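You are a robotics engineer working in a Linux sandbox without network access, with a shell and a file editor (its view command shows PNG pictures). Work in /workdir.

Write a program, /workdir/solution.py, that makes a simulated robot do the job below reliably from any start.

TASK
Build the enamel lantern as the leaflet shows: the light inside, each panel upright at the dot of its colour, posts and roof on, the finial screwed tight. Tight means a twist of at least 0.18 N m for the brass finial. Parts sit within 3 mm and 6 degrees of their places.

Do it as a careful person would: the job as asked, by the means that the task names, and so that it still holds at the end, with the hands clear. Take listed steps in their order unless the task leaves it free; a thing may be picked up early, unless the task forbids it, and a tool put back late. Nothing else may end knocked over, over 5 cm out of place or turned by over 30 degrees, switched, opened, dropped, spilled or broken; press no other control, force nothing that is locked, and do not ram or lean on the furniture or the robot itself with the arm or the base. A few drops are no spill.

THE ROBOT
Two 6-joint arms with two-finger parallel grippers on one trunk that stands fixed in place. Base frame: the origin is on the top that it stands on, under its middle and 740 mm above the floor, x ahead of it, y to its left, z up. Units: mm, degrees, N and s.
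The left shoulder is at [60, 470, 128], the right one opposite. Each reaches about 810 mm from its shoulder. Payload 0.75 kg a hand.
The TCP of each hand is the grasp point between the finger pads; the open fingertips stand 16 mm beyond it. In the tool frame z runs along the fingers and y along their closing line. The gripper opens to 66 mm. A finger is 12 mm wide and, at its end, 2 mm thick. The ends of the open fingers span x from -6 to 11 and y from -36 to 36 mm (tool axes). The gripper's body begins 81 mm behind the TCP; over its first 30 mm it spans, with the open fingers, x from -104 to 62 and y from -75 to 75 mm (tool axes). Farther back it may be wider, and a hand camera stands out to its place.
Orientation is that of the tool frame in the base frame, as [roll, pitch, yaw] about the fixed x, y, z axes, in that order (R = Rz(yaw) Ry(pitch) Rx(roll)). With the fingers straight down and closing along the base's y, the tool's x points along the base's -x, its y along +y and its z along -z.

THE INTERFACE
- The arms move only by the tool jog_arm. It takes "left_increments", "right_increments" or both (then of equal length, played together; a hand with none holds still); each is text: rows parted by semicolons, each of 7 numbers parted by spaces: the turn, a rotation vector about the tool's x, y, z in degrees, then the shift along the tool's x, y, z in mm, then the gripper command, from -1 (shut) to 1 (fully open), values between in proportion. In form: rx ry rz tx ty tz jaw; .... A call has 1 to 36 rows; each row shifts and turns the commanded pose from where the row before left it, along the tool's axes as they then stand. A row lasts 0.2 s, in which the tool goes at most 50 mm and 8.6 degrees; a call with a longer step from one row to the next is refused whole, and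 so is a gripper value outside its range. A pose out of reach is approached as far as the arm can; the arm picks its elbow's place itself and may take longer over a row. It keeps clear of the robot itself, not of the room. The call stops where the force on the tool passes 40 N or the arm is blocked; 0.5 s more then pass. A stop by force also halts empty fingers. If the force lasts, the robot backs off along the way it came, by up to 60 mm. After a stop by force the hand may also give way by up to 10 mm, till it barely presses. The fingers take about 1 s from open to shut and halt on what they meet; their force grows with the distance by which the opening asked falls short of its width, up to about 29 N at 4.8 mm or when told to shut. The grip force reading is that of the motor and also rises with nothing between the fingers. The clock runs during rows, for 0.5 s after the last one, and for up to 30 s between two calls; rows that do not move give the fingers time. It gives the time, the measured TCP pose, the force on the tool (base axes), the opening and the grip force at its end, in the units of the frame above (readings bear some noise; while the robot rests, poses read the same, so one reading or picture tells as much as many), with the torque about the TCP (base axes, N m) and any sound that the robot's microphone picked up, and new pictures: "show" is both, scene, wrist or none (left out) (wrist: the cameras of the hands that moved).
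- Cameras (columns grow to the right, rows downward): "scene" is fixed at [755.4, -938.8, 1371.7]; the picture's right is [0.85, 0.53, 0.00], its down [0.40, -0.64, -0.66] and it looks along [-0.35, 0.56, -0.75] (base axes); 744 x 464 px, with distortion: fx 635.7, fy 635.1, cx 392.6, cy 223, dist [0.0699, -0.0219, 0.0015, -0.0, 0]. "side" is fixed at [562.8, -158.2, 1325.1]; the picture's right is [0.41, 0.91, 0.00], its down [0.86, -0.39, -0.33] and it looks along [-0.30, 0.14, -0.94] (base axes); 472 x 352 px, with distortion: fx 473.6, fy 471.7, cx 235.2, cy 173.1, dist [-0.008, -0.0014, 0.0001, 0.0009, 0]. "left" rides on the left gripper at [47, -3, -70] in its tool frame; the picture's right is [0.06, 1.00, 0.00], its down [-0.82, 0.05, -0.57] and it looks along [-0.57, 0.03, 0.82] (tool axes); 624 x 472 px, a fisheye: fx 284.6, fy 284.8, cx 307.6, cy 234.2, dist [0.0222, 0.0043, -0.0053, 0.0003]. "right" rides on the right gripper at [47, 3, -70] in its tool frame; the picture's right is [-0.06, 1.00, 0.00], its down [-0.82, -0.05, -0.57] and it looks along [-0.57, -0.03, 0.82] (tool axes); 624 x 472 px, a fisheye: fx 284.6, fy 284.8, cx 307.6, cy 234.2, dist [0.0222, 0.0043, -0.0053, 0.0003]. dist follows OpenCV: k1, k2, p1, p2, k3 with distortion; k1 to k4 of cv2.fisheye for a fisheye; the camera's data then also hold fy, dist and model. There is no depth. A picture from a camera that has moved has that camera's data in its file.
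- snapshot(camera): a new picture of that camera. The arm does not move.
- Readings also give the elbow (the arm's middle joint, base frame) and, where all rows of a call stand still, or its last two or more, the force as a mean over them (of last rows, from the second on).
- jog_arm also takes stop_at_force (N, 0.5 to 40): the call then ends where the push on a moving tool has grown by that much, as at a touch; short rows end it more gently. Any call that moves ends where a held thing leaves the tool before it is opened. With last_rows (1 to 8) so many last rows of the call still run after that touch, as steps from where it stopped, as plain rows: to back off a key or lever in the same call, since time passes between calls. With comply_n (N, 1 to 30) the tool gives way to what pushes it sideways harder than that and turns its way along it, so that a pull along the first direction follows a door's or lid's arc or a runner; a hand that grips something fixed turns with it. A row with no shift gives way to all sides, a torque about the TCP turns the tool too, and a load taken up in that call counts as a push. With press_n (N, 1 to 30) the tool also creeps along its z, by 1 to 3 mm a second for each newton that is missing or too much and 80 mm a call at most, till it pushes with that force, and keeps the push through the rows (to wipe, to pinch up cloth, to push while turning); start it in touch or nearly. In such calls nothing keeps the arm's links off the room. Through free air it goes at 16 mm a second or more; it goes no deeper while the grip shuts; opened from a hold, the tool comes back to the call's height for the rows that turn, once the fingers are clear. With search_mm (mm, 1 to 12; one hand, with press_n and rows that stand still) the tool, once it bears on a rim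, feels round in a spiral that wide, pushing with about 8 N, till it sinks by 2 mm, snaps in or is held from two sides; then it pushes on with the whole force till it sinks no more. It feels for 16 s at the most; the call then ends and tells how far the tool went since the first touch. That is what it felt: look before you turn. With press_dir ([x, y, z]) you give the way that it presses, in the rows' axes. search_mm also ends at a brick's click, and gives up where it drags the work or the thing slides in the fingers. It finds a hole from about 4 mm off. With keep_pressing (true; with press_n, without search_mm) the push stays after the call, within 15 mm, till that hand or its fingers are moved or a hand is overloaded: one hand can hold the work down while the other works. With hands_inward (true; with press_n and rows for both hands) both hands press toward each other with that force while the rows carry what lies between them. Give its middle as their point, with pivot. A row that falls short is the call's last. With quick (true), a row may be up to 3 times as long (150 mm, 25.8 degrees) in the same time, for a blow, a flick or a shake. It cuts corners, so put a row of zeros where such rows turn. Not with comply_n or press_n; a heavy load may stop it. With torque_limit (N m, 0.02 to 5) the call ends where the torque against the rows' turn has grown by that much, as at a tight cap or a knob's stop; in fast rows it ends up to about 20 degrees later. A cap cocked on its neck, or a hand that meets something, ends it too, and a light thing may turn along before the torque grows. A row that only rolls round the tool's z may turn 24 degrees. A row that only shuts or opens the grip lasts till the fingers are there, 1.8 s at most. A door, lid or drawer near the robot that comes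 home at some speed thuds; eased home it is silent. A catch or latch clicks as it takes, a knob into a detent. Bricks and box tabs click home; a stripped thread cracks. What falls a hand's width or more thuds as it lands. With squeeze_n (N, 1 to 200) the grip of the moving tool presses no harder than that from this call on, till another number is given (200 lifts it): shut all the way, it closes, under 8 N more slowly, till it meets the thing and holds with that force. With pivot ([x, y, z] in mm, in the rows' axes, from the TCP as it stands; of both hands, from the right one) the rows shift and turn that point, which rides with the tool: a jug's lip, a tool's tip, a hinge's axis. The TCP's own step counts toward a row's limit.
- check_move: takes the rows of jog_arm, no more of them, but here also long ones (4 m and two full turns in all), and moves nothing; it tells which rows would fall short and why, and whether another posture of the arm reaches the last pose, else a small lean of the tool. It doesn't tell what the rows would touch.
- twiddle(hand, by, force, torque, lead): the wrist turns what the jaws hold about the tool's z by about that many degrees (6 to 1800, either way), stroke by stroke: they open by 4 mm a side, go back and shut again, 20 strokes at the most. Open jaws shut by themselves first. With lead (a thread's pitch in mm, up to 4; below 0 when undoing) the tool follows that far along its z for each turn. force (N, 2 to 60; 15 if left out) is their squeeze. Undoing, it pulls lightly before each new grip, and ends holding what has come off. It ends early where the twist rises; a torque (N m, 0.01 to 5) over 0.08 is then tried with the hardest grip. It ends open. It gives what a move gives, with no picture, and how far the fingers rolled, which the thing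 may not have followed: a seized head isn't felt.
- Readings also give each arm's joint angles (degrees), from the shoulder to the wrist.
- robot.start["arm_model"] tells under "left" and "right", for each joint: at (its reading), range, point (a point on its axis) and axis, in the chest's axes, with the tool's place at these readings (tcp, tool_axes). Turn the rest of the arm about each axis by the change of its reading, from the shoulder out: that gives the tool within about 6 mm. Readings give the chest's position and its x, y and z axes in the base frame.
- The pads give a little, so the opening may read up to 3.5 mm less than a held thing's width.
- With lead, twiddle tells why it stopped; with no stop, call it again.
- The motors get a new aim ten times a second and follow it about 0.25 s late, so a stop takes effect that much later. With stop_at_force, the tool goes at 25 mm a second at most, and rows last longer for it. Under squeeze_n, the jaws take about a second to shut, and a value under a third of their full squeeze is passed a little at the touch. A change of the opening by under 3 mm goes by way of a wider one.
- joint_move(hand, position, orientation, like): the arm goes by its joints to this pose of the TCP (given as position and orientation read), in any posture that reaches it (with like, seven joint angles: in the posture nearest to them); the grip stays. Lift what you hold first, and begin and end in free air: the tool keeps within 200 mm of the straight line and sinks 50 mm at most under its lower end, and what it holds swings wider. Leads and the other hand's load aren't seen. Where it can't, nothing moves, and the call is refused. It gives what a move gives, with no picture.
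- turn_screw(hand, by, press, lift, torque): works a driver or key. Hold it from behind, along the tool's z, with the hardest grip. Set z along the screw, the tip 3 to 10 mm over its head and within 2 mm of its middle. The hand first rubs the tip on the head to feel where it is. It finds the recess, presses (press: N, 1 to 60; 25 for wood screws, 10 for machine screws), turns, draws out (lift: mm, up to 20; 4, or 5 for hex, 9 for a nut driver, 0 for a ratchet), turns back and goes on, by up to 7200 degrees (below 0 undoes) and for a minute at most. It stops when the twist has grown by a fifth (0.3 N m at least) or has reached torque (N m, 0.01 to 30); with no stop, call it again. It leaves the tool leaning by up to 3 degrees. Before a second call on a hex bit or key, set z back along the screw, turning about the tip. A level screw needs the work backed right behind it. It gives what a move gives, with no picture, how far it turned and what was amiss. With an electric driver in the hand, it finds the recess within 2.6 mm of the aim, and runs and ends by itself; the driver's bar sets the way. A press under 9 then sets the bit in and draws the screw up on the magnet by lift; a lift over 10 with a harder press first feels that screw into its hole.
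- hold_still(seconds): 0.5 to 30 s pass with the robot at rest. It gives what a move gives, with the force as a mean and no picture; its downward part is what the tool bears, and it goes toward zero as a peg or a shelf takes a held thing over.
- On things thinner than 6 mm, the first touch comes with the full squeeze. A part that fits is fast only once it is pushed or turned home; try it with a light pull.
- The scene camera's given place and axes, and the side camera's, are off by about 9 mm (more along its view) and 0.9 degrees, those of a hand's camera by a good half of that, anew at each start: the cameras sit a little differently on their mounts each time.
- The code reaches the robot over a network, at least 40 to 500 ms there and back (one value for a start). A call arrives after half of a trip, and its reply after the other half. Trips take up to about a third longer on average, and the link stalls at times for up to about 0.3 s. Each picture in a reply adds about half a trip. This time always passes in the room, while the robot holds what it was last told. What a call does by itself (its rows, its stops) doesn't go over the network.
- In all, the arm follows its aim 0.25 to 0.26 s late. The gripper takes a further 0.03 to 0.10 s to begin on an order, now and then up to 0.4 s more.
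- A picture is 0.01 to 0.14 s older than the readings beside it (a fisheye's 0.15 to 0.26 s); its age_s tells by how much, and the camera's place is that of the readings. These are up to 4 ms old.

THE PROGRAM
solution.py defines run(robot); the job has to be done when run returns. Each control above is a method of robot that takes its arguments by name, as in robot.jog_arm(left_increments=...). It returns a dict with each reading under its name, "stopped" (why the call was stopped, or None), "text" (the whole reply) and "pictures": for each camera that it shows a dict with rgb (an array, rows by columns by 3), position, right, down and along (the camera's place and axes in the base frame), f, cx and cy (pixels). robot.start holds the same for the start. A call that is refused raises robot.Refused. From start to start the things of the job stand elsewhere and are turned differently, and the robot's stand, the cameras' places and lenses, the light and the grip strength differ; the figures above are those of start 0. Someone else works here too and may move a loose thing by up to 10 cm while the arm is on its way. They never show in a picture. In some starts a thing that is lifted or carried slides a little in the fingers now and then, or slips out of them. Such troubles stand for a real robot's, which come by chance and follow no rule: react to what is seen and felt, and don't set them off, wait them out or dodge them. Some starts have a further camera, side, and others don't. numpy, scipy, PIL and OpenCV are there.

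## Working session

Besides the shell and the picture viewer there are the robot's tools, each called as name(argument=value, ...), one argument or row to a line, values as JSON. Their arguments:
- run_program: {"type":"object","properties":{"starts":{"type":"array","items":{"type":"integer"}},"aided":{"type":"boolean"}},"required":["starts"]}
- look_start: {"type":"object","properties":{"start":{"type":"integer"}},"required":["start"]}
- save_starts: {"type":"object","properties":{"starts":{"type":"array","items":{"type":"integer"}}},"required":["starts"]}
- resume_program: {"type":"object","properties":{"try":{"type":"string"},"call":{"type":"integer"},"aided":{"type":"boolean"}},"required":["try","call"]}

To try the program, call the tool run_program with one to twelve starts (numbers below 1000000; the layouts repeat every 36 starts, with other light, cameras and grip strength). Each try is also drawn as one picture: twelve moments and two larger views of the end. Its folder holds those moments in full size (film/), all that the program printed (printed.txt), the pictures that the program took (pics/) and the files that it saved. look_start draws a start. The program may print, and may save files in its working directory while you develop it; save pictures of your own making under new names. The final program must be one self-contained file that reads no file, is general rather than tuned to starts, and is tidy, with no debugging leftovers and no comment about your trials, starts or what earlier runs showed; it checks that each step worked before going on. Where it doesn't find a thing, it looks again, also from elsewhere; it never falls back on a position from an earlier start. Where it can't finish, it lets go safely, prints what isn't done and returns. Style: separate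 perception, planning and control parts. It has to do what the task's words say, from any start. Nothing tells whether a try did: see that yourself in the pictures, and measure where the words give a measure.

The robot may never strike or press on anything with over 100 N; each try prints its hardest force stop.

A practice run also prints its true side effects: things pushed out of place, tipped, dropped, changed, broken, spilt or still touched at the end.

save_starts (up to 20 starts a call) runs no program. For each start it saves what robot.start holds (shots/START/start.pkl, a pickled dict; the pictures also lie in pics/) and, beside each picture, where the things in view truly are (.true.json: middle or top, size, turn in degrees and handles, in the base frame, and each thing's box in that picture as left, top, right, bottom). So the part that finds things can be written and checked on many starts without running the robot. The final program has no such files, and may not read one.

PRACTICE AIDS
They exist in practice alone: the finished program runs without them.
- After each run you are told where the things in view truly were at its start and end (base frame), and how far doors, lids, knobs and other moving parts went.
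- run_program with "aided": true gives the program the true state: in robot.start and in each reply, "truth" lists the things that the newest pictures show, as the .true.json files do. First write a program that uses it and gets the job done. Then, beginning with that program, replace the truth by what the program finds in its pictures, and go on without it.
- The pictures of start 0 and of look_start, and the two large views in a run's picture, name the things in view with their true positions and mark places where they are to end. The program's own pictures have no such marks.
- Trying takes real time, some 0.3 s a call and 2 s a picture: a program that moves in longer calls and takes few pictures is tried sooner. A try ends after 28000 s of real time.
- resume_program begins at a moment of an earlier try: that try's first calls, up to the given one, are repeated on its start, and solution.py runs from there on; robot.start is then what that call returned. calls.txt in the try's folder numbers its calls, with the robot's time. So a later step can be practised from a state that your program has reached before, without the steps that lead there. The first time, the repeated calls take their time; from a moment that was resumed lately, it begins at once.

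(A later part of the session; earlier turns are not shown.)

```bash
cd /workdir; ls; ls dev | head -200; wc -l src/*.py; ls runs | tail -30
```

```text
build.py
dev
pics
runs
shots
solution.py
src
start0
summ.py
summ2.py
V.npy
__pycache__
a1.pkl
a2.pkl
crop.py
d16.pkl
e1.py
e2.py
e3.py
e4.py
e5.py
e6.py
e7.py
ed.py
edge0.py
fits7.pkl
hooks.py
kin0.py
lay.py
ld.py
lg.sh
lib0.py
lz.py
mount.pkl
mounts7.pkl
mv.py
nv.py
o1.txt
o2.txt
o60.npy
old_job.py
shapes0.py
sheet.py
sm.py
sol.py
spots.npy
src_0
src_1
src_2
st.py
t1.py
t10.py
t11.py
t12.py
t13.py
t14.py
t15.py
t16.py
t17.py
t18.py
t2.py
t20.py
t21.py
t22.py
t23.py
t24.py
t25.py
t26.py
t27.py
t28.py
t29.py
t3.py
t30.py
t31.py
t32.py
t33.py
t34.py
t35.py
t36.py
t37.py
t38.py
t4.py
t40.py
t41.py
t42.py
t43.py
t44.py
t45.py
t46.py
t47.py
t48.py
t5.py
t50.py
t51.py
t52.py
t53.py
t54.py
t55.py
t56.py
t57.py
t6.py
t60.py
t61.py
t62.py
t63.py
t64.py
t65.py
t66.py
t67.py
t68.py
t69.py
t7.py
t70.py
t71.py
t72.py
t8.py
t80.py
t81.py
t82.pkl
t82.py
t83.npy
t83.py
t84.py
t85.py
t86.py
t87.pkl
t87.py
t88.py
t9.py
tex_blue.npy
tex_teal.npy
tex_yellow.npy
tr.py
undefined.py
v0.py
w.sh
x1.py
x2.py
x3.py
x4.py
x5.py
x6.py
z1.py
z2.py
   156 src/10_geometry.py
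   124 src/20_robot.py
   131 src/30_kit.py
   287 src/35_parts.py
   549 src/40_perception.py
   412 src/50_planning.py
   165 src/60_control.py
   243 src/70_survey.py
   291 src/80_fitting.py
   167 src/90_job.py
  2525 total
029_start58
030_start43
031_start64
031_start68
031_start71
031_start73
031_start74
031_start75
031_start77
031_start82
031_start88
031_start91
031_start93
031_start94
032_start74
033_start74
034_start74
035_start74
036_start108
036_start112
036_start114
036_start115
036_start116
036_start117
036_start119
036_start120
036_start121
036_start122
036_start123
036_start125
```

```bash
cd /workdir; cat src/80_fitting.py
```

```text
class Fitter:
    """Moves parts with the hand that is at work: into its fingers, and from there to the table or to their seats."""
    # Where a part is aimed, about its seat, till it goes in.
    PROBES = [0 * X, 0 * X, *(r * heading(a + 30 * r) for r in (1.8, 3.6) for a in (0, 180, 60, 240, 120, 300))]

    def __init__(self, surveyor):
        self.surveyor, self.world = surveyor, surveyor.world
        self.seat, self.spin = None, np.eye(4)  # where the load is to go, and its turn about its axis there

    @property
    def hand(self):
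        return self.surveyor.hand

    def arrive(self, pose):
        return self.hand.arrive(self.hand.router(self.world), pose)

    def sight(self, thing, view):
        """Finds a thing anew from above, just before it is taken."""
        part = thing.part
        if thing.pose[2, 2] > 0.99:
            spread, pivot = np.minimum(part.slop, (2, 2, 5, 4, 4, 2)), None
        else:
            spread, pivot = (1.5, 1.5, 3, 4, 4, 1.5), frame(position=thing.middle)
        seen = track(part, thing.pose, view, spread, pivot, self.world.solids(thing))
        note('pick', view, part, seen.pose)
        log('pick', thing, seen.colours, seen.outline, twist(inv(thing.pose) @ seen.pose))
        if min(seen.colours, seen.outline) < 0.15 or seen.colours + seen.outline < 0.6:
            thing.seat, thing.lost = None, True
            raise Trouble(f"the {thing} is not where it was")
        thing.pose = seen.pose

    def pick(self, thing, hold):
        """Takes the thing by this hold and lifts it."""
        hand, part = self.hand, thing.part
        hand.asked_opening = part.opening
        self.sight(thing, self.arrive(way_down(thing.pose @ hold)[0]))
        for heed in (1, 0.5, 0.5, 0.5):
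            hand.run_in(way_down(thing.pose @ hold), heed=heed)
            miss = inv(thing.pose @ hold) @ hand.pose
            log('  at grasp', twist(miss))
            if norm(miss[:3, 3] / part.leeway) < 1:
                break
        hand.set_opening(0)
        hand.thing, hand.held = thing, squared(part, inv(hand.pose) @ thing.pose)
        if not hand.loaded:
            hand.set_opening(part.opening)
            raise Trouble(f"the {thing} is not in the fingers")
        if thing.seat is None:
            thing.home, height = thing.pose, RUN_UP
        else:
            thing.seat, height = None, part.entry + part.run_up
        self.see_load(hand.rise(height, look=True))

    def see_load(self, view, hemmed_in=False):
        """Finds how the load lies in the hand; it may have slid.  Hemmed in by other parts it is
        easily mistaken, so there only a plain sight counts for that."""
        hand, thing, part = self.hand, self.hand.thing, self.hand.thing.part
        if not hand.loaded:
            raise Trouble(f"the {thing} is not in the fingers")
        pads, blockers = view.tool @ frame(position=PAD), self.world.solids(thing)
        seen, slid = (track(part, view.tool @ hand.held, view, give, pads, blockers)
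                      for give in (part.give, np.maximum(part.give, (0, 5, 0, 5, 0, 7))))
        if slid.outline > max(seen.outline + 0.15, 0.5 * hemmed_in):
            log('  wider', seen.colours, seen.outline, slid.colours, slid.outline, twist(inv(seen.pose) @ slid.pose))
            seen = slid
        note('held', view, part, seen.pose)
        log('  held', hand.opening, seen.colours, seen.outline, (inv(view.tool) @ seen.pose)[:3, 3], twist(inv(view.tool @ hand.held) @ seen.pose)[[0, 1, 5]])
        if max(seen.colours, seen.outline) < 0.15:
            raise Trouble(f"the {thing} does not lie in the hand as it should")
        hand.held, thing.pose = inv(view.tool) @ seen.pose, seen.pose

    def plan_way(self, way):
        hand = self.hand
        spin = plan_delivery(hand.arm, self.world, hand.thing, hand.held, hand.joints, way, self.spin)
        if spin is None:
            raise Trouble(f"the {hand.thing} cannot be brought there as it is held")
        self.spin = spin

    def set_down(self, place):
        """Stands the load at a place on the table, or on the tray if there is one."""
        hand, thing = self.hand, self.hand.thing

        def above(height):
            return shifted(place, height * Z) @ self.spin @ inv(hand.held)

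        self.plan_way(way_down(place, RUN_UP + TRAY_TOP))
        self.see_load(self.arrive(above(RUN_UP + TRAY_TOP)))
        hand.run_in([above(RUN_UP + TRAY_TOP), above(2 * TRAY_TOP)])
        for level in (TRAY_TOP, 0):
            hand.slide([above(level - 5)], 2.5, heed=0)
            rest = (hand.pose @ hand.held)[:3, 3]
            log('  set down', level, rest)
            if rest[2] - place[2, 3] > level - 2:
                break
        hand.set_opening(thing.part.opening)
        thing.pose, hand.thing = frame((place @ self.spin)[:3, :3], rest), None
        hand.rise(RUN_UP)

    def put_back(self):
        """Sets the load down at a free spot, else where it came from."""
        hand, thing = self.hand, self.hand.thing
        ways = itertools.islice(free_spots(self.world, thing, [np.eye(4)]), 0 if thing.part is ROOF else 30)
        self.set_down(next((way[-1] for way in ways
                            if plan_delivery(hand.arm, self.world, thing, hand.held, hand.joints, way, self.spin)
                            is not None), thing.home))

    def over_seat(self, offset):
        """The tool's pose that puts the load at this offset from its seat."""
        return self.world.base_pose @ self.seat @ frame(position=offset) @ self.spin @ inv(self.hand.held)

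    def placement(self):
        """The load's pose in the frame of its seat."""
        return inv(self.world.base_pose @ self.seat) @ self.hand.pose @ self.hand.held

    def offset(self):
        return self.placement()[:3, 3]

    def see_both(self, view, hemmed_in=True):
        """Finds the load and the lantern in one view, unless the load hides it."""
        self.see_load(view, hemmed_in)
        if self.hand.thing.part is not ROOF:
            self.surveyor.see_lantern(view)
        log('   seen', self.offset())

    def take_aim(self, aim):
        """Runs in toward the seat till the load hovers over this point of it, or as near as a few
        runs bring it.  A part that has to pass between others tries that out beside them first."""
        part = self.hand.thing.part
        for count, aside in enumerate([part.aside / 2] * bool(part.aside) + [0] * 5):
            offsets = [pose[:3, 3] for pose in way_in(part, frame(position=aim + aside * X))[:3]]
            self.see_both(self.hand.run_in([self.over_seat(offset) for offset in offsets],
                                           heed=0.5 if count else 1, look=True))
            if not aside and norm((self.offset() - offsets[-1]) * [1, 1, 0.3]) < 1 + 0.15 * count:
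                return

    def lead_in(self, seat):
        """Carries the load to its seat in the base and starts it in."""
        hand, part = self.hand, self.hand.thing.part
        self.seat, way = seat, way_in(part, self.world.base_pose @ seat)
        self.plan_way(way)
        log(' insert', hand.thing, hand.side, hand.reach(self.over_seat((0, 0, 0))), angle_between(hand.held[:3, 2], -Z))
        view = hand.travel(hand.router(self.world), hand.reach(way[0] @ self.spin @ inv(hand.held)), look=True)
        self.see_both(view, hemmed_in=False)
        for aim in self.PROBES:
            self.take_aim(aim)
            hand.sink(self.offset()[2] - part.entry + 8, 2.5)
            log('   tried', self.offset(), hand.reply[hand.side + '_force'])
            if self.offset()[2] < part.entry - part.bite:
                return
            hand.sink(-18, 4)
        raise Trouble(f"the {hand.thing} does not go in")

    def put_home(self):
        """Lowers the load that is started in, lets go of it and checks that it sits there."""
        hand, world, thing, part = self.hand, self.world, self.hand.thing, self.hand.thing.part
        x, y, _ = self.offset() / 2
        for heights in ([part.release], *[[3, 3, part.release]] * 2):
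            self.see_both(hand.slide([self.over_seat((x, y, z)) for z in heights], 4, heed=0, look=True))
            log('   home', self.offset(), hand.reply[hand.side + '_force'], bearing((inv(self.spin) @ self.placement())[:3, 0]))
            if part is not ROOF or abs(bearing((inv(self.spin) @ self.placement())[:3, 0])) < 2.2:
                break  # else the roof has turned between the pads
        if self.offset()[2] > max(part.release, 0) + part.short:
            hand.rise(part.entry + part.run_up - self.offset()[2])
            raise Trouble(f"the {thing} does not go all the way in")
        hand.set_opening(part.width + 5)
        world.set_seat(thing, world.base_pose @ self.seat @ self.spin)
        hand.thing = None
        view = hand.rise(part.run_up, look=True)
        if part is not ROOF:
            self.surveyor.see_lantern(view)
        seen = track(part, thing.pose, view, [2, 4, 2, 1, 1, 4], thing.pose, world.thing_solids(thing))
        note('done', view, part, seen.pose)
        log('  RELEASED', seen.colours, seen.outline, twist(inv(thing.pose) @ seen.pose))
        if max(seen.colours, seen.outline) > 0.15 and seen.pose[2, 3] - thing.pose[2, 3] < 6:
            return
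        if isinstance(part, (Panel, Post)):  # these are hard to make out from straight above
            self.surveyor.audit()
        else:
            thing.seat, thing.lost = None, True
            raise Trouble(f"the {thing} does not sit in its place")

    def straighten(self, panel):
        """Brings a leaning panel upright between the fingers, which stop just short of gripping it."""
        side, hold = plan_approach(self.surveyor.arms(), self.world, panel, way_down(panel.pose), Panel.STRADDLES,
                                   Panel.STRADDLE)
        hand = self.surveyor.use(side)
        hand.asked_opening = Panel.STRADDLE
        self.surveyor.see_lantern(self.arrive(way_down(panel.pose @ hold)[0]))
        hand.run_in(way_down(panel.pose @ hold))
        for gap in (8, 11.5, 15, 24):
            hand.set_opening(gap + 10 * abs(hold[2, 1]))
        hand.rise(RUN_UP)

    def back_off(self):
        """Gets the hand clear after a mishap; a load that has left the fingers counts as lost."""
        hand = self.hand
        if hand.thing is not None and not hand.loaded:
            hand.thing.lost, hand.thing = True, None
        elif hand.thing is None and hand.asked_opening == 0:
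            hand.set_opening(hand.opening + 8)
        if hand.router(self.world).clearance(hand.joints) < TRANSIT_MARGIN or any(t.lost for t in self.world.things):
            hand.rise(2 * RUN_UP)


class Screwer:
    """Turns the finial, which sits on the start of its thread, down and tight."""
    SEATED = ROOF.SEAT + ROOF.height + 5.5  # below this height the finial may be on the roof
    TIGHT, ENOUGH = 0.27, 0.2  # the twist aimed at, and the least that is accepted, in N m
    # Where its foot is held in the tool frame, and how far off it may be.  A deep grip slips later.
    SHALLOW, DEEP = ((2.5, 0, 20), (1.5, 1.5, 1.7)), ((2.5, 0, 18.6), (1.7, 1.8, 1.2))

    def __init__(self, surveyor, finial):
        self.surveyor, self.world, self.hand, self.finial = surveyor, surveyor.world, surveyor.hand, finial
        self.first, self.last = wrist_range(self.hand.arm, self.grip(self.SHALLOW[0]))
        self.frictions = []  # the wrist's own, felt while it turns back

    def grip(self, foot):
        """The tool's pose that has the finial's foot at this point, with the hand turned as it is."""
        rotation = tool_rotation(bearing(-self.hand.arm.pose(self.hand.aim)[:3, 0]))
        return frame(rotation, self.finial.pose[:3, 3] - rotation @ foot)

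    def regrip(self, foot, leeway):
        """Opens, turns back and grips the finial anew; returns where it lies in the tool frame."""
        hand, finial = self.hand, self.finial
        hand.set_opening(FINIAL.opening)
        angle = self.first - hand.wrist
        hand.roll(angle, 20)
        if angle < -8:
            self.frictions.append(-hand.twisting)
        turned = self.grip(foot)[:3, :3]
        for heed in (1, 0.6, 0.5, 0.5, 0.5, 0.5, 0.5):
            view = hand.run_in(way_down(frame(turned, finial.pose[:3, 3] - turned @ foot), 12), heed=heed, look=True)
            self.surveyor.see_lantern(view)
            seen = track(FINIAL, finial.pose, view, (0.2, 0.2, 0.2, 2, 2, 1))
            place = (inv(view.tool) @ seen.pose)[:3, 3]
            note('screw', view, FINIAL, seen.pose)
            log('  regrip', seen.outline, place, (inv(self.world.base_pose) @ seen.pose)[:3, 3])
            if seen.outline < 0.35:
                raise Trouble("the finial is not where it was")
            self.world.set_seat(finial, seen.pose)
            if norm((place - foot) / leeway) < 1:
                hand.set_opening(0)
                if abs(hand.opening - FINIAL.width + 1) > 2:
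                    raise Trouble("the finial is not in the fingers")
                return place * [1, 0, 1]
        raise Trouble("the fingers do not get round the finial")

    def run_down(self):
        """Turns stroke by stroke till the finial meets the roof."""
        hand, finial = self.hand, self.finial
        stroke = self.last - self.first
        lead = FINIAL.PITCH * stroke / 360
        for _ in range(int(12 / lead)):
            about = self.regrip(*self.SHALLOW)
            push = 3 * (finial.seat[2, 3] > FINIAL.THREAD_START - 1.5)
            try:
                hand.roll(self.last - hand.wrist, 8, about, lead + push, torque_limit=0.13)
                self.world.set_seat(finial, shifted(finial.pose, -lead * Z))
                log('  stroke', hand.twisting, finial.seat[2, 3])
            except Stop as stop:
                if "torque" not in str(stop):
                    raise
                if finial.seat[2, 3] < self.SEATED:
                    return
        raise Trouble("the finial does not go down its thread")

    def tighten(self):
        """Turns in small steps and feels the twist after each; returns the most that it held twice running."""
        hand, best = self.hand, 0
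        for grip_place in (self.SHALLOW, self.DEEP, self.DEEP, self.DEEP):
            about, twists = self.regrip(*grip_place), [0]
            friction = np.clip(np.median(self.frictions or [0.15]), 0.07, 0.2)
            for _ in range(10):
                hand.roll(5, 2, about)
                twists.append(hand.twisting - friction)
                best = max(best, np.mean(twists[-2:]))
                log('  twist', twists[-1], friction, hand.opening, hand.reply.get('heard'))
                if best >= self.TIGHT:
                    return best
        return best

    def screw(self):
        self.run_down()
        reached = self.tighten()
        self.hand.set_opening(FINIAL.opening)
        self.hand.rise(2 * FINIAL.run_up)
        if reached < self.ENOUGH:
            raise Trouble(f"the finial takes a twist of only {reached:.2f} N m")
        return reached
```

```bash
cd /workdir; cat src/10_geometry.py src/20_robot.py src/30_kit.py
```

```text
"""Builds the enamel lantern with two arms, guided by their hand cameras.

The file has five parts: geometry, models (of the robot and of the kit), perception, planning and
control; the job at the end ties them together.  Units are mm, degrees, N and s.  A pose is a 4 x 4
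matrix, and a twist is six numbers: a rotation vector, then a shift.
"""
import itertools
from collections import namedtuple
from dataclasses import dataclass

import cv2
import numpy as np
from numpy.linalg import inv, norm
from scipy.optimize import least_squares, linear_sum_assignment
from scipy.spatial.transform import Rotation


class Trouble(Exception):
    """A step did not work out; the text says what was seen or felt."""


class Stop(Trouble):
    """The robot ended a move early."""


# ----------------------------------------------------------------------------------------------
# Geometry
# ----------------------------------------------------------------------------------------------

X, Y, Z = np.eye(3)


def turn(vector):
    """The rotation matrix of a rotation vector."""
    return cv2.Rodrigues(np.radians(np.asarray(vector, float)))[0]


def frame(rotation=np.eye(3), position=(0, 0, 0)):
    pose = np.eye(4)
    pose[:3, :3], pose[:3, 3] = rotation, position
    return pose


def motion(six):
    return frame(turn(six[:3]), six[3:])


def motions(sixes):
    poses = np.tile(np.eye(4), (len(sixes), 1, 1))
    poses[:, :3, :3], poses[:, :3, 3] = Rotation.from_rotvec(sixes[:, :3], degrees=True).as_matrix(), sixes[:, 3:]
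    return poses


def twist(pose):
    return np.r_[Rotation.from_matrix(pose[:3, :3]).as_rotvec(degrees=True), pose[:3, 3]]


def spun(angle, axis=Z):
    return frame(turn(angle * axis))


def shifted(pose, offset):
    return frame(pose[:3, :3], pose[:3, 3] + offset)


def carry(pose, points):
    return np.asarray(points) @ pose[:3, :3].T + pose[:3, 3]


def carry_each(poses, points):
    return points @ poses[:, :3, :3].transpose(0, 2, 1) + poses[:, None, :3, 3]


def ramp(values, zero, one):
    return np.clip((values - zero) / (one - zero), 0, 1)


def unit(vectors):
    return vectors / (norm(vectors, axis=-1, keepdims=True) + 1e-12)


def heading(angle):
    """Level unit vectors at these angles from the x axis."""
    angle = np.radians(angle)
    return np.stack([np.cos(angle), np.sin(angle), np.zeros_like(angle)], -1)


def bearing(vector):
    return np.degrees(np.arctan2(vector[1], vector[0]))


def angle_between(a, b):
    return np.degrees(np.arctan2(norm(np.cross(a, b)), np.dot(a, b)))


def wrapped(angle, period=360):
    return (angle + period / 2) % period - period / 2


def levelled(pose):
    """The pose with its z axis set upright by the least turn."""
    axis = pose[:3, 2]
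    return frame(turn(unit(np.cross(axis, Z)) * angle_between(axis, Z)) @ pose[:3, :3], pose[:3, 3])


class Solid(namedtuple("Solid", "pose half rounding")):
    """A box about its pose whose upright edges are rounded, so that it can also be a cylinder."""

    @classmethod
    def box(cls, low, high):
        low, high = np.array(low, float), np.array(high, float)
        return cls(frame(position=(low + high) / 2), (high - low) / 2, 0)

    @classmethod
    def cylinder(cls, radius, bottom, top, at=(0, 0)):
        half = np.array([radius, radius, (top - bottom) / 2])
        return cls(frame(position=(at[0], at[1], (top + bottom) / 2)), half, radius)

    def moved(self, pose):
        return Solid(pose @ self.pose, self.half, self.rounding)

    def local(self, points):
        return (points - self.pose[:3, 3]) @ self.pose[:3, :3]

    def distance(self, points):
        """How far the points lie outside; negative inside."""
        over = abs(self.local(points)) - self.half
        x, y, z = over[..., 0] + self.rounding, over[..., 1] + self.rounding, over[..., 2]
        side = (np.hypot(np.maximum(x, 0), np.maximum(y, 0)) + np.minimum(np.maximum(x, y), 0)
                - self.rounding)
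        return np.hypot(np.maximum(side, 0), np.maximum(z, 0)) + np.minimum(np.maximum(side, z), 0)

    def hides(self, eye, points, margin=1.0):
        """Which points lie behind the solid, seen from the eye."""
        start = self.local(eye)
        rays = self.local(points) - start + 1e-9
        half = self.half + margin
        low, high = (-half - start) / rays, (half - start) / rays
        enter = np.maximum(np.minimum(low, high).max(1), 0)
        leave = np.minimum(np.maximum(low, high).min(1), 1 - 3 / norm(rays, axis=1))
        hidden = enter < leave
        if self.rounding:
            nearest = np.clip(-(rays[:, :2] @ start[:2]) / (rays[:, :2] ** 2).sum(1), enter, leave)
            hidden &= norm(start[:2] + nearest[:, None] * rays[:, :2], axis=1) < half[0]
        return hidden

    def outline(self):
        """Points whose convex hull is the solid."""
        if self.rounding:
            ring = self.rounding * heading(np.arange(0, 360, 30))
            points = np.vstack([ring + self.half[2] * Z, ring - self.half[2] * Z])
        else:
            points = np.array(list(itertools.product((-1, 1), repeat=3))) * self.half
        return carry(self.pose, points)


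# ----------------------------------------------------------------------------------------------
# Model of the robot
# ----------------------------------------------------------------------------------------------

UPPER_ARM = np.array([60.0, 0.0, 300.0])
FOREARM = 300.0
WRIST_TO_TCP = 199.5
FULL_OPENING = 66.0
PAD = np.array([4.5, 0.0, 12.0])  # where the fingers bear on a thing, in the tool frame

# The part of the joints' ranges that is used: off their stops, the stretched arm and the straight wrist.
JOINT_LOW = np.array([-120, -80, 30, -115, 20, -168])
JOINT_HIGH = np.array([120, 66, 165, 115, 121, 168])

# One finger's corners in the tool frame; y counts outward from its pad.
FINGER = {"heel": (-23.28, 6.12, -45.05), "far tip": (-0.99, -0.13, 15.87),
          "near tip": (10.1, -0.05, 15.98), "nail": (9.35, 3.6, 12.47), "back": (18.05, 22.96, -31.24),
          "window 1": (9.99, 6.93, -43.3), "window 2": (6.21, 5.23, -24.27),
          "window 3": (-2.96, 7.63, -55.55), "window 4": (8.02, 7.43, -55.57)}


def tool_rotation(yaw, lean=0.0, roll=0.0):
    """Fingers down, the camera looking toward the yaw; leaning tips the fingers back toward it."""
    return turn(yaw * Z) @ np.diag([-1.0, 1.0, -1.0]) @ turn(lean * Y) @ turn(roll * X)


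class Arm:
    """An arm's kinematics, with the errors of its readings and of its camera's mount."""

    def __init__(self, side, start):
        self.side = side
        self.sign = 1 if side == "right" else -1
        self.shoulder = np.array([60.0, -470.0 * self.sign, 128.0])
        self.offsets = np.zeros(6)
        self.shift = np.zeros(3)
        self.rest = self.joints(frame(tool_rotation(60 * self.sign), (300, -430 * self.sign, 260)))
        picture = start["pictures"][side]
        axes = Rotation.from_matrix(np.c_[picture["right"], picture["down"], picture["along"]])
        self.mount = inv(self.read_pose(start)) @ frame(axes.as_matrix(), picture["position"])

    def read_pose(self, reply):
        rotation = Rotation.from_euler("xyz", reply[self.side + "_orientation"], degrees=True)
        return frame(rotation.as_matrix(), reply[self.side + "_position"])

    def links(self, joints):
        """The upper arm's corner, the elbow, the wrist and the tool's pose, by the drawing."""
        upper = turn(self.sign * joints[0] * Z) @ turn(joints[1] * Y)
        lower = upper @ turn(joints[2] * Y)
        tool = (lower @ turn(self.sign * joints[3] * Z) @ turn(joints[4] * Y)
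                @ turn(self.sign * joints[5] * Z))
        elbow = self.shoulder + upper @ UPPER_ARM
        wrist = elbow + FOREARM * lower[:, 2]
        return self.shoulder + UPPER_ARM[2] * upper[:, 2], elbow, wrist, frame(tool, wrist + WRIST_TO_TCP * tool[:, 2])

    def drawn_pose(self, joints):
        return self.links(joints)[-1]

    def drawn_joints(self, pose):
        """The inverse of drawn_pose; beyond reach the arm comes out stretched."""
        wrist = pose[:3, 3] - WRIST_TO_TCP * pose[:3, 2] - self.shoulder
        upper = norm(UPPER_ARM)
        kink = np.arctan2(UPPER_ARM[0], UPPER_ARM[2])
        bend = np.arccos(np.clip((wrist @ wrist - upper ** 2 - FOREARM ** 2) / (2 * upper * FOREARM), -1, 1))
        rise = (np.arctan2(norm(wrist[:2]), wrist[2]) - kink
                - np.arctan2(FOREARM * np.sin(bend), upper + FOREARM * np.cos(bend)))
        swing, rise, bend = bearing(wrist), np.degrees(rise), np.degrees(bend + kink)
        rest = (turn(swing * Z) @ turn((rise + bend) * Y)).T @ pose[:3, :3]
        return np.array([self.sign * swing, rise, bend, self.sign * bearing(rest[:, 2]),
                         np.degrees(np.arccos(np.clip(rest[2, 2], -1, 1))),
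                         self.sign * bearing((-rest[2, 0], rest[2, 1]))])

    def pose(self, joints):
        """Where the tool truly is at these readings."""
        return shifted(self.drawn_pose(joints + self.offsets), self.shift)

    def joints(self, pose, spare=0.0):
        """The readings at which the tool truly has this pose; None where that is out of range."""
        joints = self.drawn_joints(shifted(pose, -self.shift)) - self.offsets
        joints[5] = wrapped(joints[5])
        if np.all(joints >= JOINT_LOW + spare) and np.all(joints <= JOINT_HIGH - spare):
            return joints
        return None

    def stretched_joints(self, pose, spare):
        """The same, with the fingers tipped away from the shoulder as little as it takes to get there."""
        axis = unit(np.cross(pose[:3, 3] - self.shoulder, Z))
        for angle in range(0, 31, 2):
            joints = self.joints(frame(turn(angle * axis) @ pose[:3, :3], pose[:3, 3]), spare)
            if joints is not None:
                return joints
        return None


def ball_row(a, b, count):
    """Balls (x, y, z, radius) evenly from a to b."""
    return np.linspace(a, b, count)


def finger_balls(opening):
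    one = np.vstack([ball_row((0.2, 1.1, 14.8, 1.2), (-21, 10, -45, 4), 14),
                     ball_row((8.9, 1.1, 14.8, 1.2), (15, 10, -45, 4), 14),
                     ball_row((1, 2.5, 11, 1.5), (-14, 19, -32, 4), 8),
                     ball_row((8.2, 2.5, 11, 1.5), (14.5, 19, -32, 4), 8),
                     ball_row((-14, 20, -48, 14), (14, 20, -48, 14), 3),
                     ball_row((-14, 20, -68, 14), (14, 20, -68, 14), 3)]) + [0, opening / 2, 0, 0]
    return np.vstack([one, one * [1, -1, 1, 1]])


BODY_BALLS = np.vstack([
    *(ball_row((x, -66, -87, 10), (x, 66, -87, 10), 11) for x in (-8, 8)),  # the fingers' rail
    ball_row((51, 0, -82, 11), (20, 0, -86, 6), 4),  # the camera
    *(ball_row((-32, y, -95, 10), (-32, y, -125, 10), 3) for y in (-14, 14)),  # the motor
    *(ball_row((-103, y, -103, 9), (-70, y, -121, 11), 4) for y in (-14, 0, 14)),  # the box on its bracket
    *(ball_row((-112, y, -115, 9), (-45, y, -128, 9), 5) for y in (-14, 14)),
    ball_row((-5, 0, -125, 34), (-5, 0, -WRIST_TO_TCP, 42), 4)]) + [0, 0, 0, 3]

TABLE = Solid.box((-440, -650, -100), (375, 650, 0))
FIXTURES = [Solid.cylinder(24, 0, 900), Solid.cylinder(52, 0, 95),  # the trunk and its foot
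            *(Solid.cylinder(70, 0, 190, (60, y)) for y in (-470, 470)),  # the shoulders
            *(Solid.cylinder(112, 0, 22, (60, y)) for y in (-470, 470)),  # their feet
            Solid.box((-440, -230, 0), (-100, 230, 320)),  # the leaflet
            Solid.box((-500, 640, 0), (900, 700, 900)), Solid.box((-500, -900, 0), (-300, 700, 900))]  # walls


# ----------------------------------------------------------------------------------------------
# Models of the kit
# ----------------------------------------------------------------------------------------------

class Edges(namedtuple("Edges", "points along outward tint")):
    """Samples of a thing's edges.  The mix of red, green and blue in tint falls off outward; the
    shorter the tint, the more any other change of colour counts too."""

    @classmethod
    def of(cls, points, along, outward, tint):
        return cls(*(np.broadcast_to(np.asarray(a, float), np.shape(points))
                     for a in (points, along, outward, tint)))

    @classmethod
    def line(cls, a, b, outward, tint, count):
        points = np.linspace(a, b, 2 * count + 1)[1::2]
        return cls.of(points, unit(np.subtract(b, a)), outward, tint)

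    @classmethod
    def circle(cls, centre, radius, tint, count, outward=1):
        spokes = heading(np.arange(count) * 360 / count)
        return cls.of(np.add(centre, radius * spokes), np.cross(Z, spokes), outward * spokes, tint)

    @classmethod
    def join(cls, pieces):
        return cls(*map(np.vstack, zip(*pieces)))

    def turned(self, rotation):
        return Edges(self.points @ rotation.T, self.along @ rotation.T, self.outward @ rotation.T, self.tint)

    def moved(self, pose):
        return self.turned(pose[:3, :3])._replace(points=carry(pose, self.points))

    def where(self, keep):
        return Edges(*(a[keep] for a in self))

    def seen_past(self, solids, eye):
        edges = self
        for solid in solids:
            edges = edges.where(~solid.hides(eye, edges.points))
        return edges

    def drop(self, changes):
        """How much these changes of colour, one for each sample, look like the edge."""
        return (changes * self.tint).sum(-1) + np.maximum(1 - norm(self.tint, axis=1), 0) * norm(changes, axis=-1)


ANY = (0, 0, 0)
BRIGHT = (0.7, 0.7, 0)
DARK = (-0.58, -0.58, -0.58)
GOLDEN = (0.6, 0.35, -0.72)
GLOSSY = (0.2, 0.12, -0.24)
RED = (0.45, -0.45, 0)


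class Fingers:
    """Both fingers as their own camera sees them."""

    def __init__(self, opening):
        self.corners = {name: np.add(at, opening / 2 * Y) for name, at in FINGER.items()}

    def edges(self, eye):
        one = Edges.join([Edges.line(self.corners[a], self.corners[b], outward, DARK, count)
                          for a, b, outward, count in (("heel", "far tip", -Y, 18),
                                                       ("far tip", "near tip", Z - Y, 5),
                                                       ("nail", "back", X + Y, 18),
                                                       ("window 1", "window 2", -X, 6),
                                                       ("window 3", "window 4", Z, 6))])
        return Edges.join([one, one.turned(np.diag([1, -1, 1]))])

    def outlines(self):
        corners = [self.corners[name] for name in ("heel", "far tip", "near tip", "nail", "back")]
        inner = corners[1][1]
        corners += [(x, inner + y, z) for x, y, z in
                    ((27, 10, -42), (27, 34, -42), (22, 34, -70), (-20, 34, -75), (-26, 7, -75))]
        one = np.vstack([np.linspace(a, b, 8) for a, b in zip(corners, np.roll(corners, -1, 0))])
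        return one, one * [1, -1, 1]


class Base:
    """The base, with its frame on the table and x toward a corner."""
    name = "base"
    PLATE, RAIL_TOP, PIN_TOP, ROD_TOP = 18.0, 29.0, 53.0, 187.0
    SLOT, DOT, PIN = 57.15, 71.74, 66.0
    SIDES = np.arange(30, 390, 60)
    CORNERS = np.arange(0, 360, 60)
    plate = Solid.cylinder(92, 0, 18)
    rod = Solid.cylinder(4, 0, ROD_TOP)

    def __init__(self, with_rod=True):
        self.with_rod, self.middle = with_rod, self.RAIL_TOP * Z
        side = [Edges.circle((self.DOT, 0, self.PLATE), 5.35, ANY, 12),
                Edges.line((79.7, -40, self.PLATE), (79.7, 40, self.PLATE), X, ANY, 12)]
        side += [Edges.line((x, -20, self.RAIL_TOP), (x, 20, self.RAIL_TOP), way * X, BRIGHT, 10)
                 for x, way in ((50.77, -1), (53.56, 1), (60.74, -1), (63.56, 1))]
        corner = [Edges.circle((self.PIN, 0, self.RAIL_TOP), 8.04, BRIGHT, 20),
                  Edges.circle((self.PIN, 0, self.PIN_TOP), 2.15, BRIGHT, 8)]
        sector = Edges.join([Edges.join(side).turned(turn(30 * Z)), *corner])
        self.all_edges = Edges.join([sector.turned(turn(a * Z)) for a in self.CORNERS])
        self.pins = [Solid.cylinder(3.3, 0, self.PIN_TOP, at) for at in self.PIN * heading(self.CORNERS)]
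        self.solids = [self.plate, Solid.cylinder(72, 0, self.RAIL_TOP), self.rod, *self.pins]
        self.marks = [("gleam", 1, self.hexagon((52.2, 62.1), self.RAIL_TOP)),
                      ("gleam", -1, self.hexagon((42, 57.15, 70), self.RAIL_TOP)),
                      ("brass", 0.3, self.hexagon((52.2, 62.1), self.RAIL_TOP)),
                      ("grey", 0.3, self.hexagon((30, 42, 75), self.PLATE))]

    def slot(self, index):
        return spun(self.SIDES[index]) @ frame(position=(self.SLOT, 0, self.PLATE))

    def pin(self, index):
        return spun(self.CORNERS[index]) @ frame(position=(self.PIN, 0, self.RAIL_TOP))

    def dot(self, index):
        return carry(spun(self.SIDES[index]), rings((0, 2.5), (self.PLATE,), 4) + self.DOT * X)

    def hexagon(self, apothems, height):
        return np.array([turn(a * Z) @ (x, y, height) for a in self.SIDES for x in apothems
                         for y in np.linspace(-0.5 * x, 0.5 * x, 5)])

    def edges(self, eye):
        low = self.all_edges.seen_past([self.rod], eye)
        return Edges.join([low, self.rod_edges(eye)]) if self.with_rod else low

    def rod_edges(self, eye):
        across = unit(np.cross(Z, eye))
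        cap = Edges.circle(self.ROD_TOP * Z, 3.1, ANY, 36)
        return Edges.join([cap.where(cap.outward @ eye < 0),
                           *(Edges.line(3.65 * side + 110 * Z, 3.65 * side + 184 * Z, side, GOLDEN, 18)
                             for side in (across, -across))])
```

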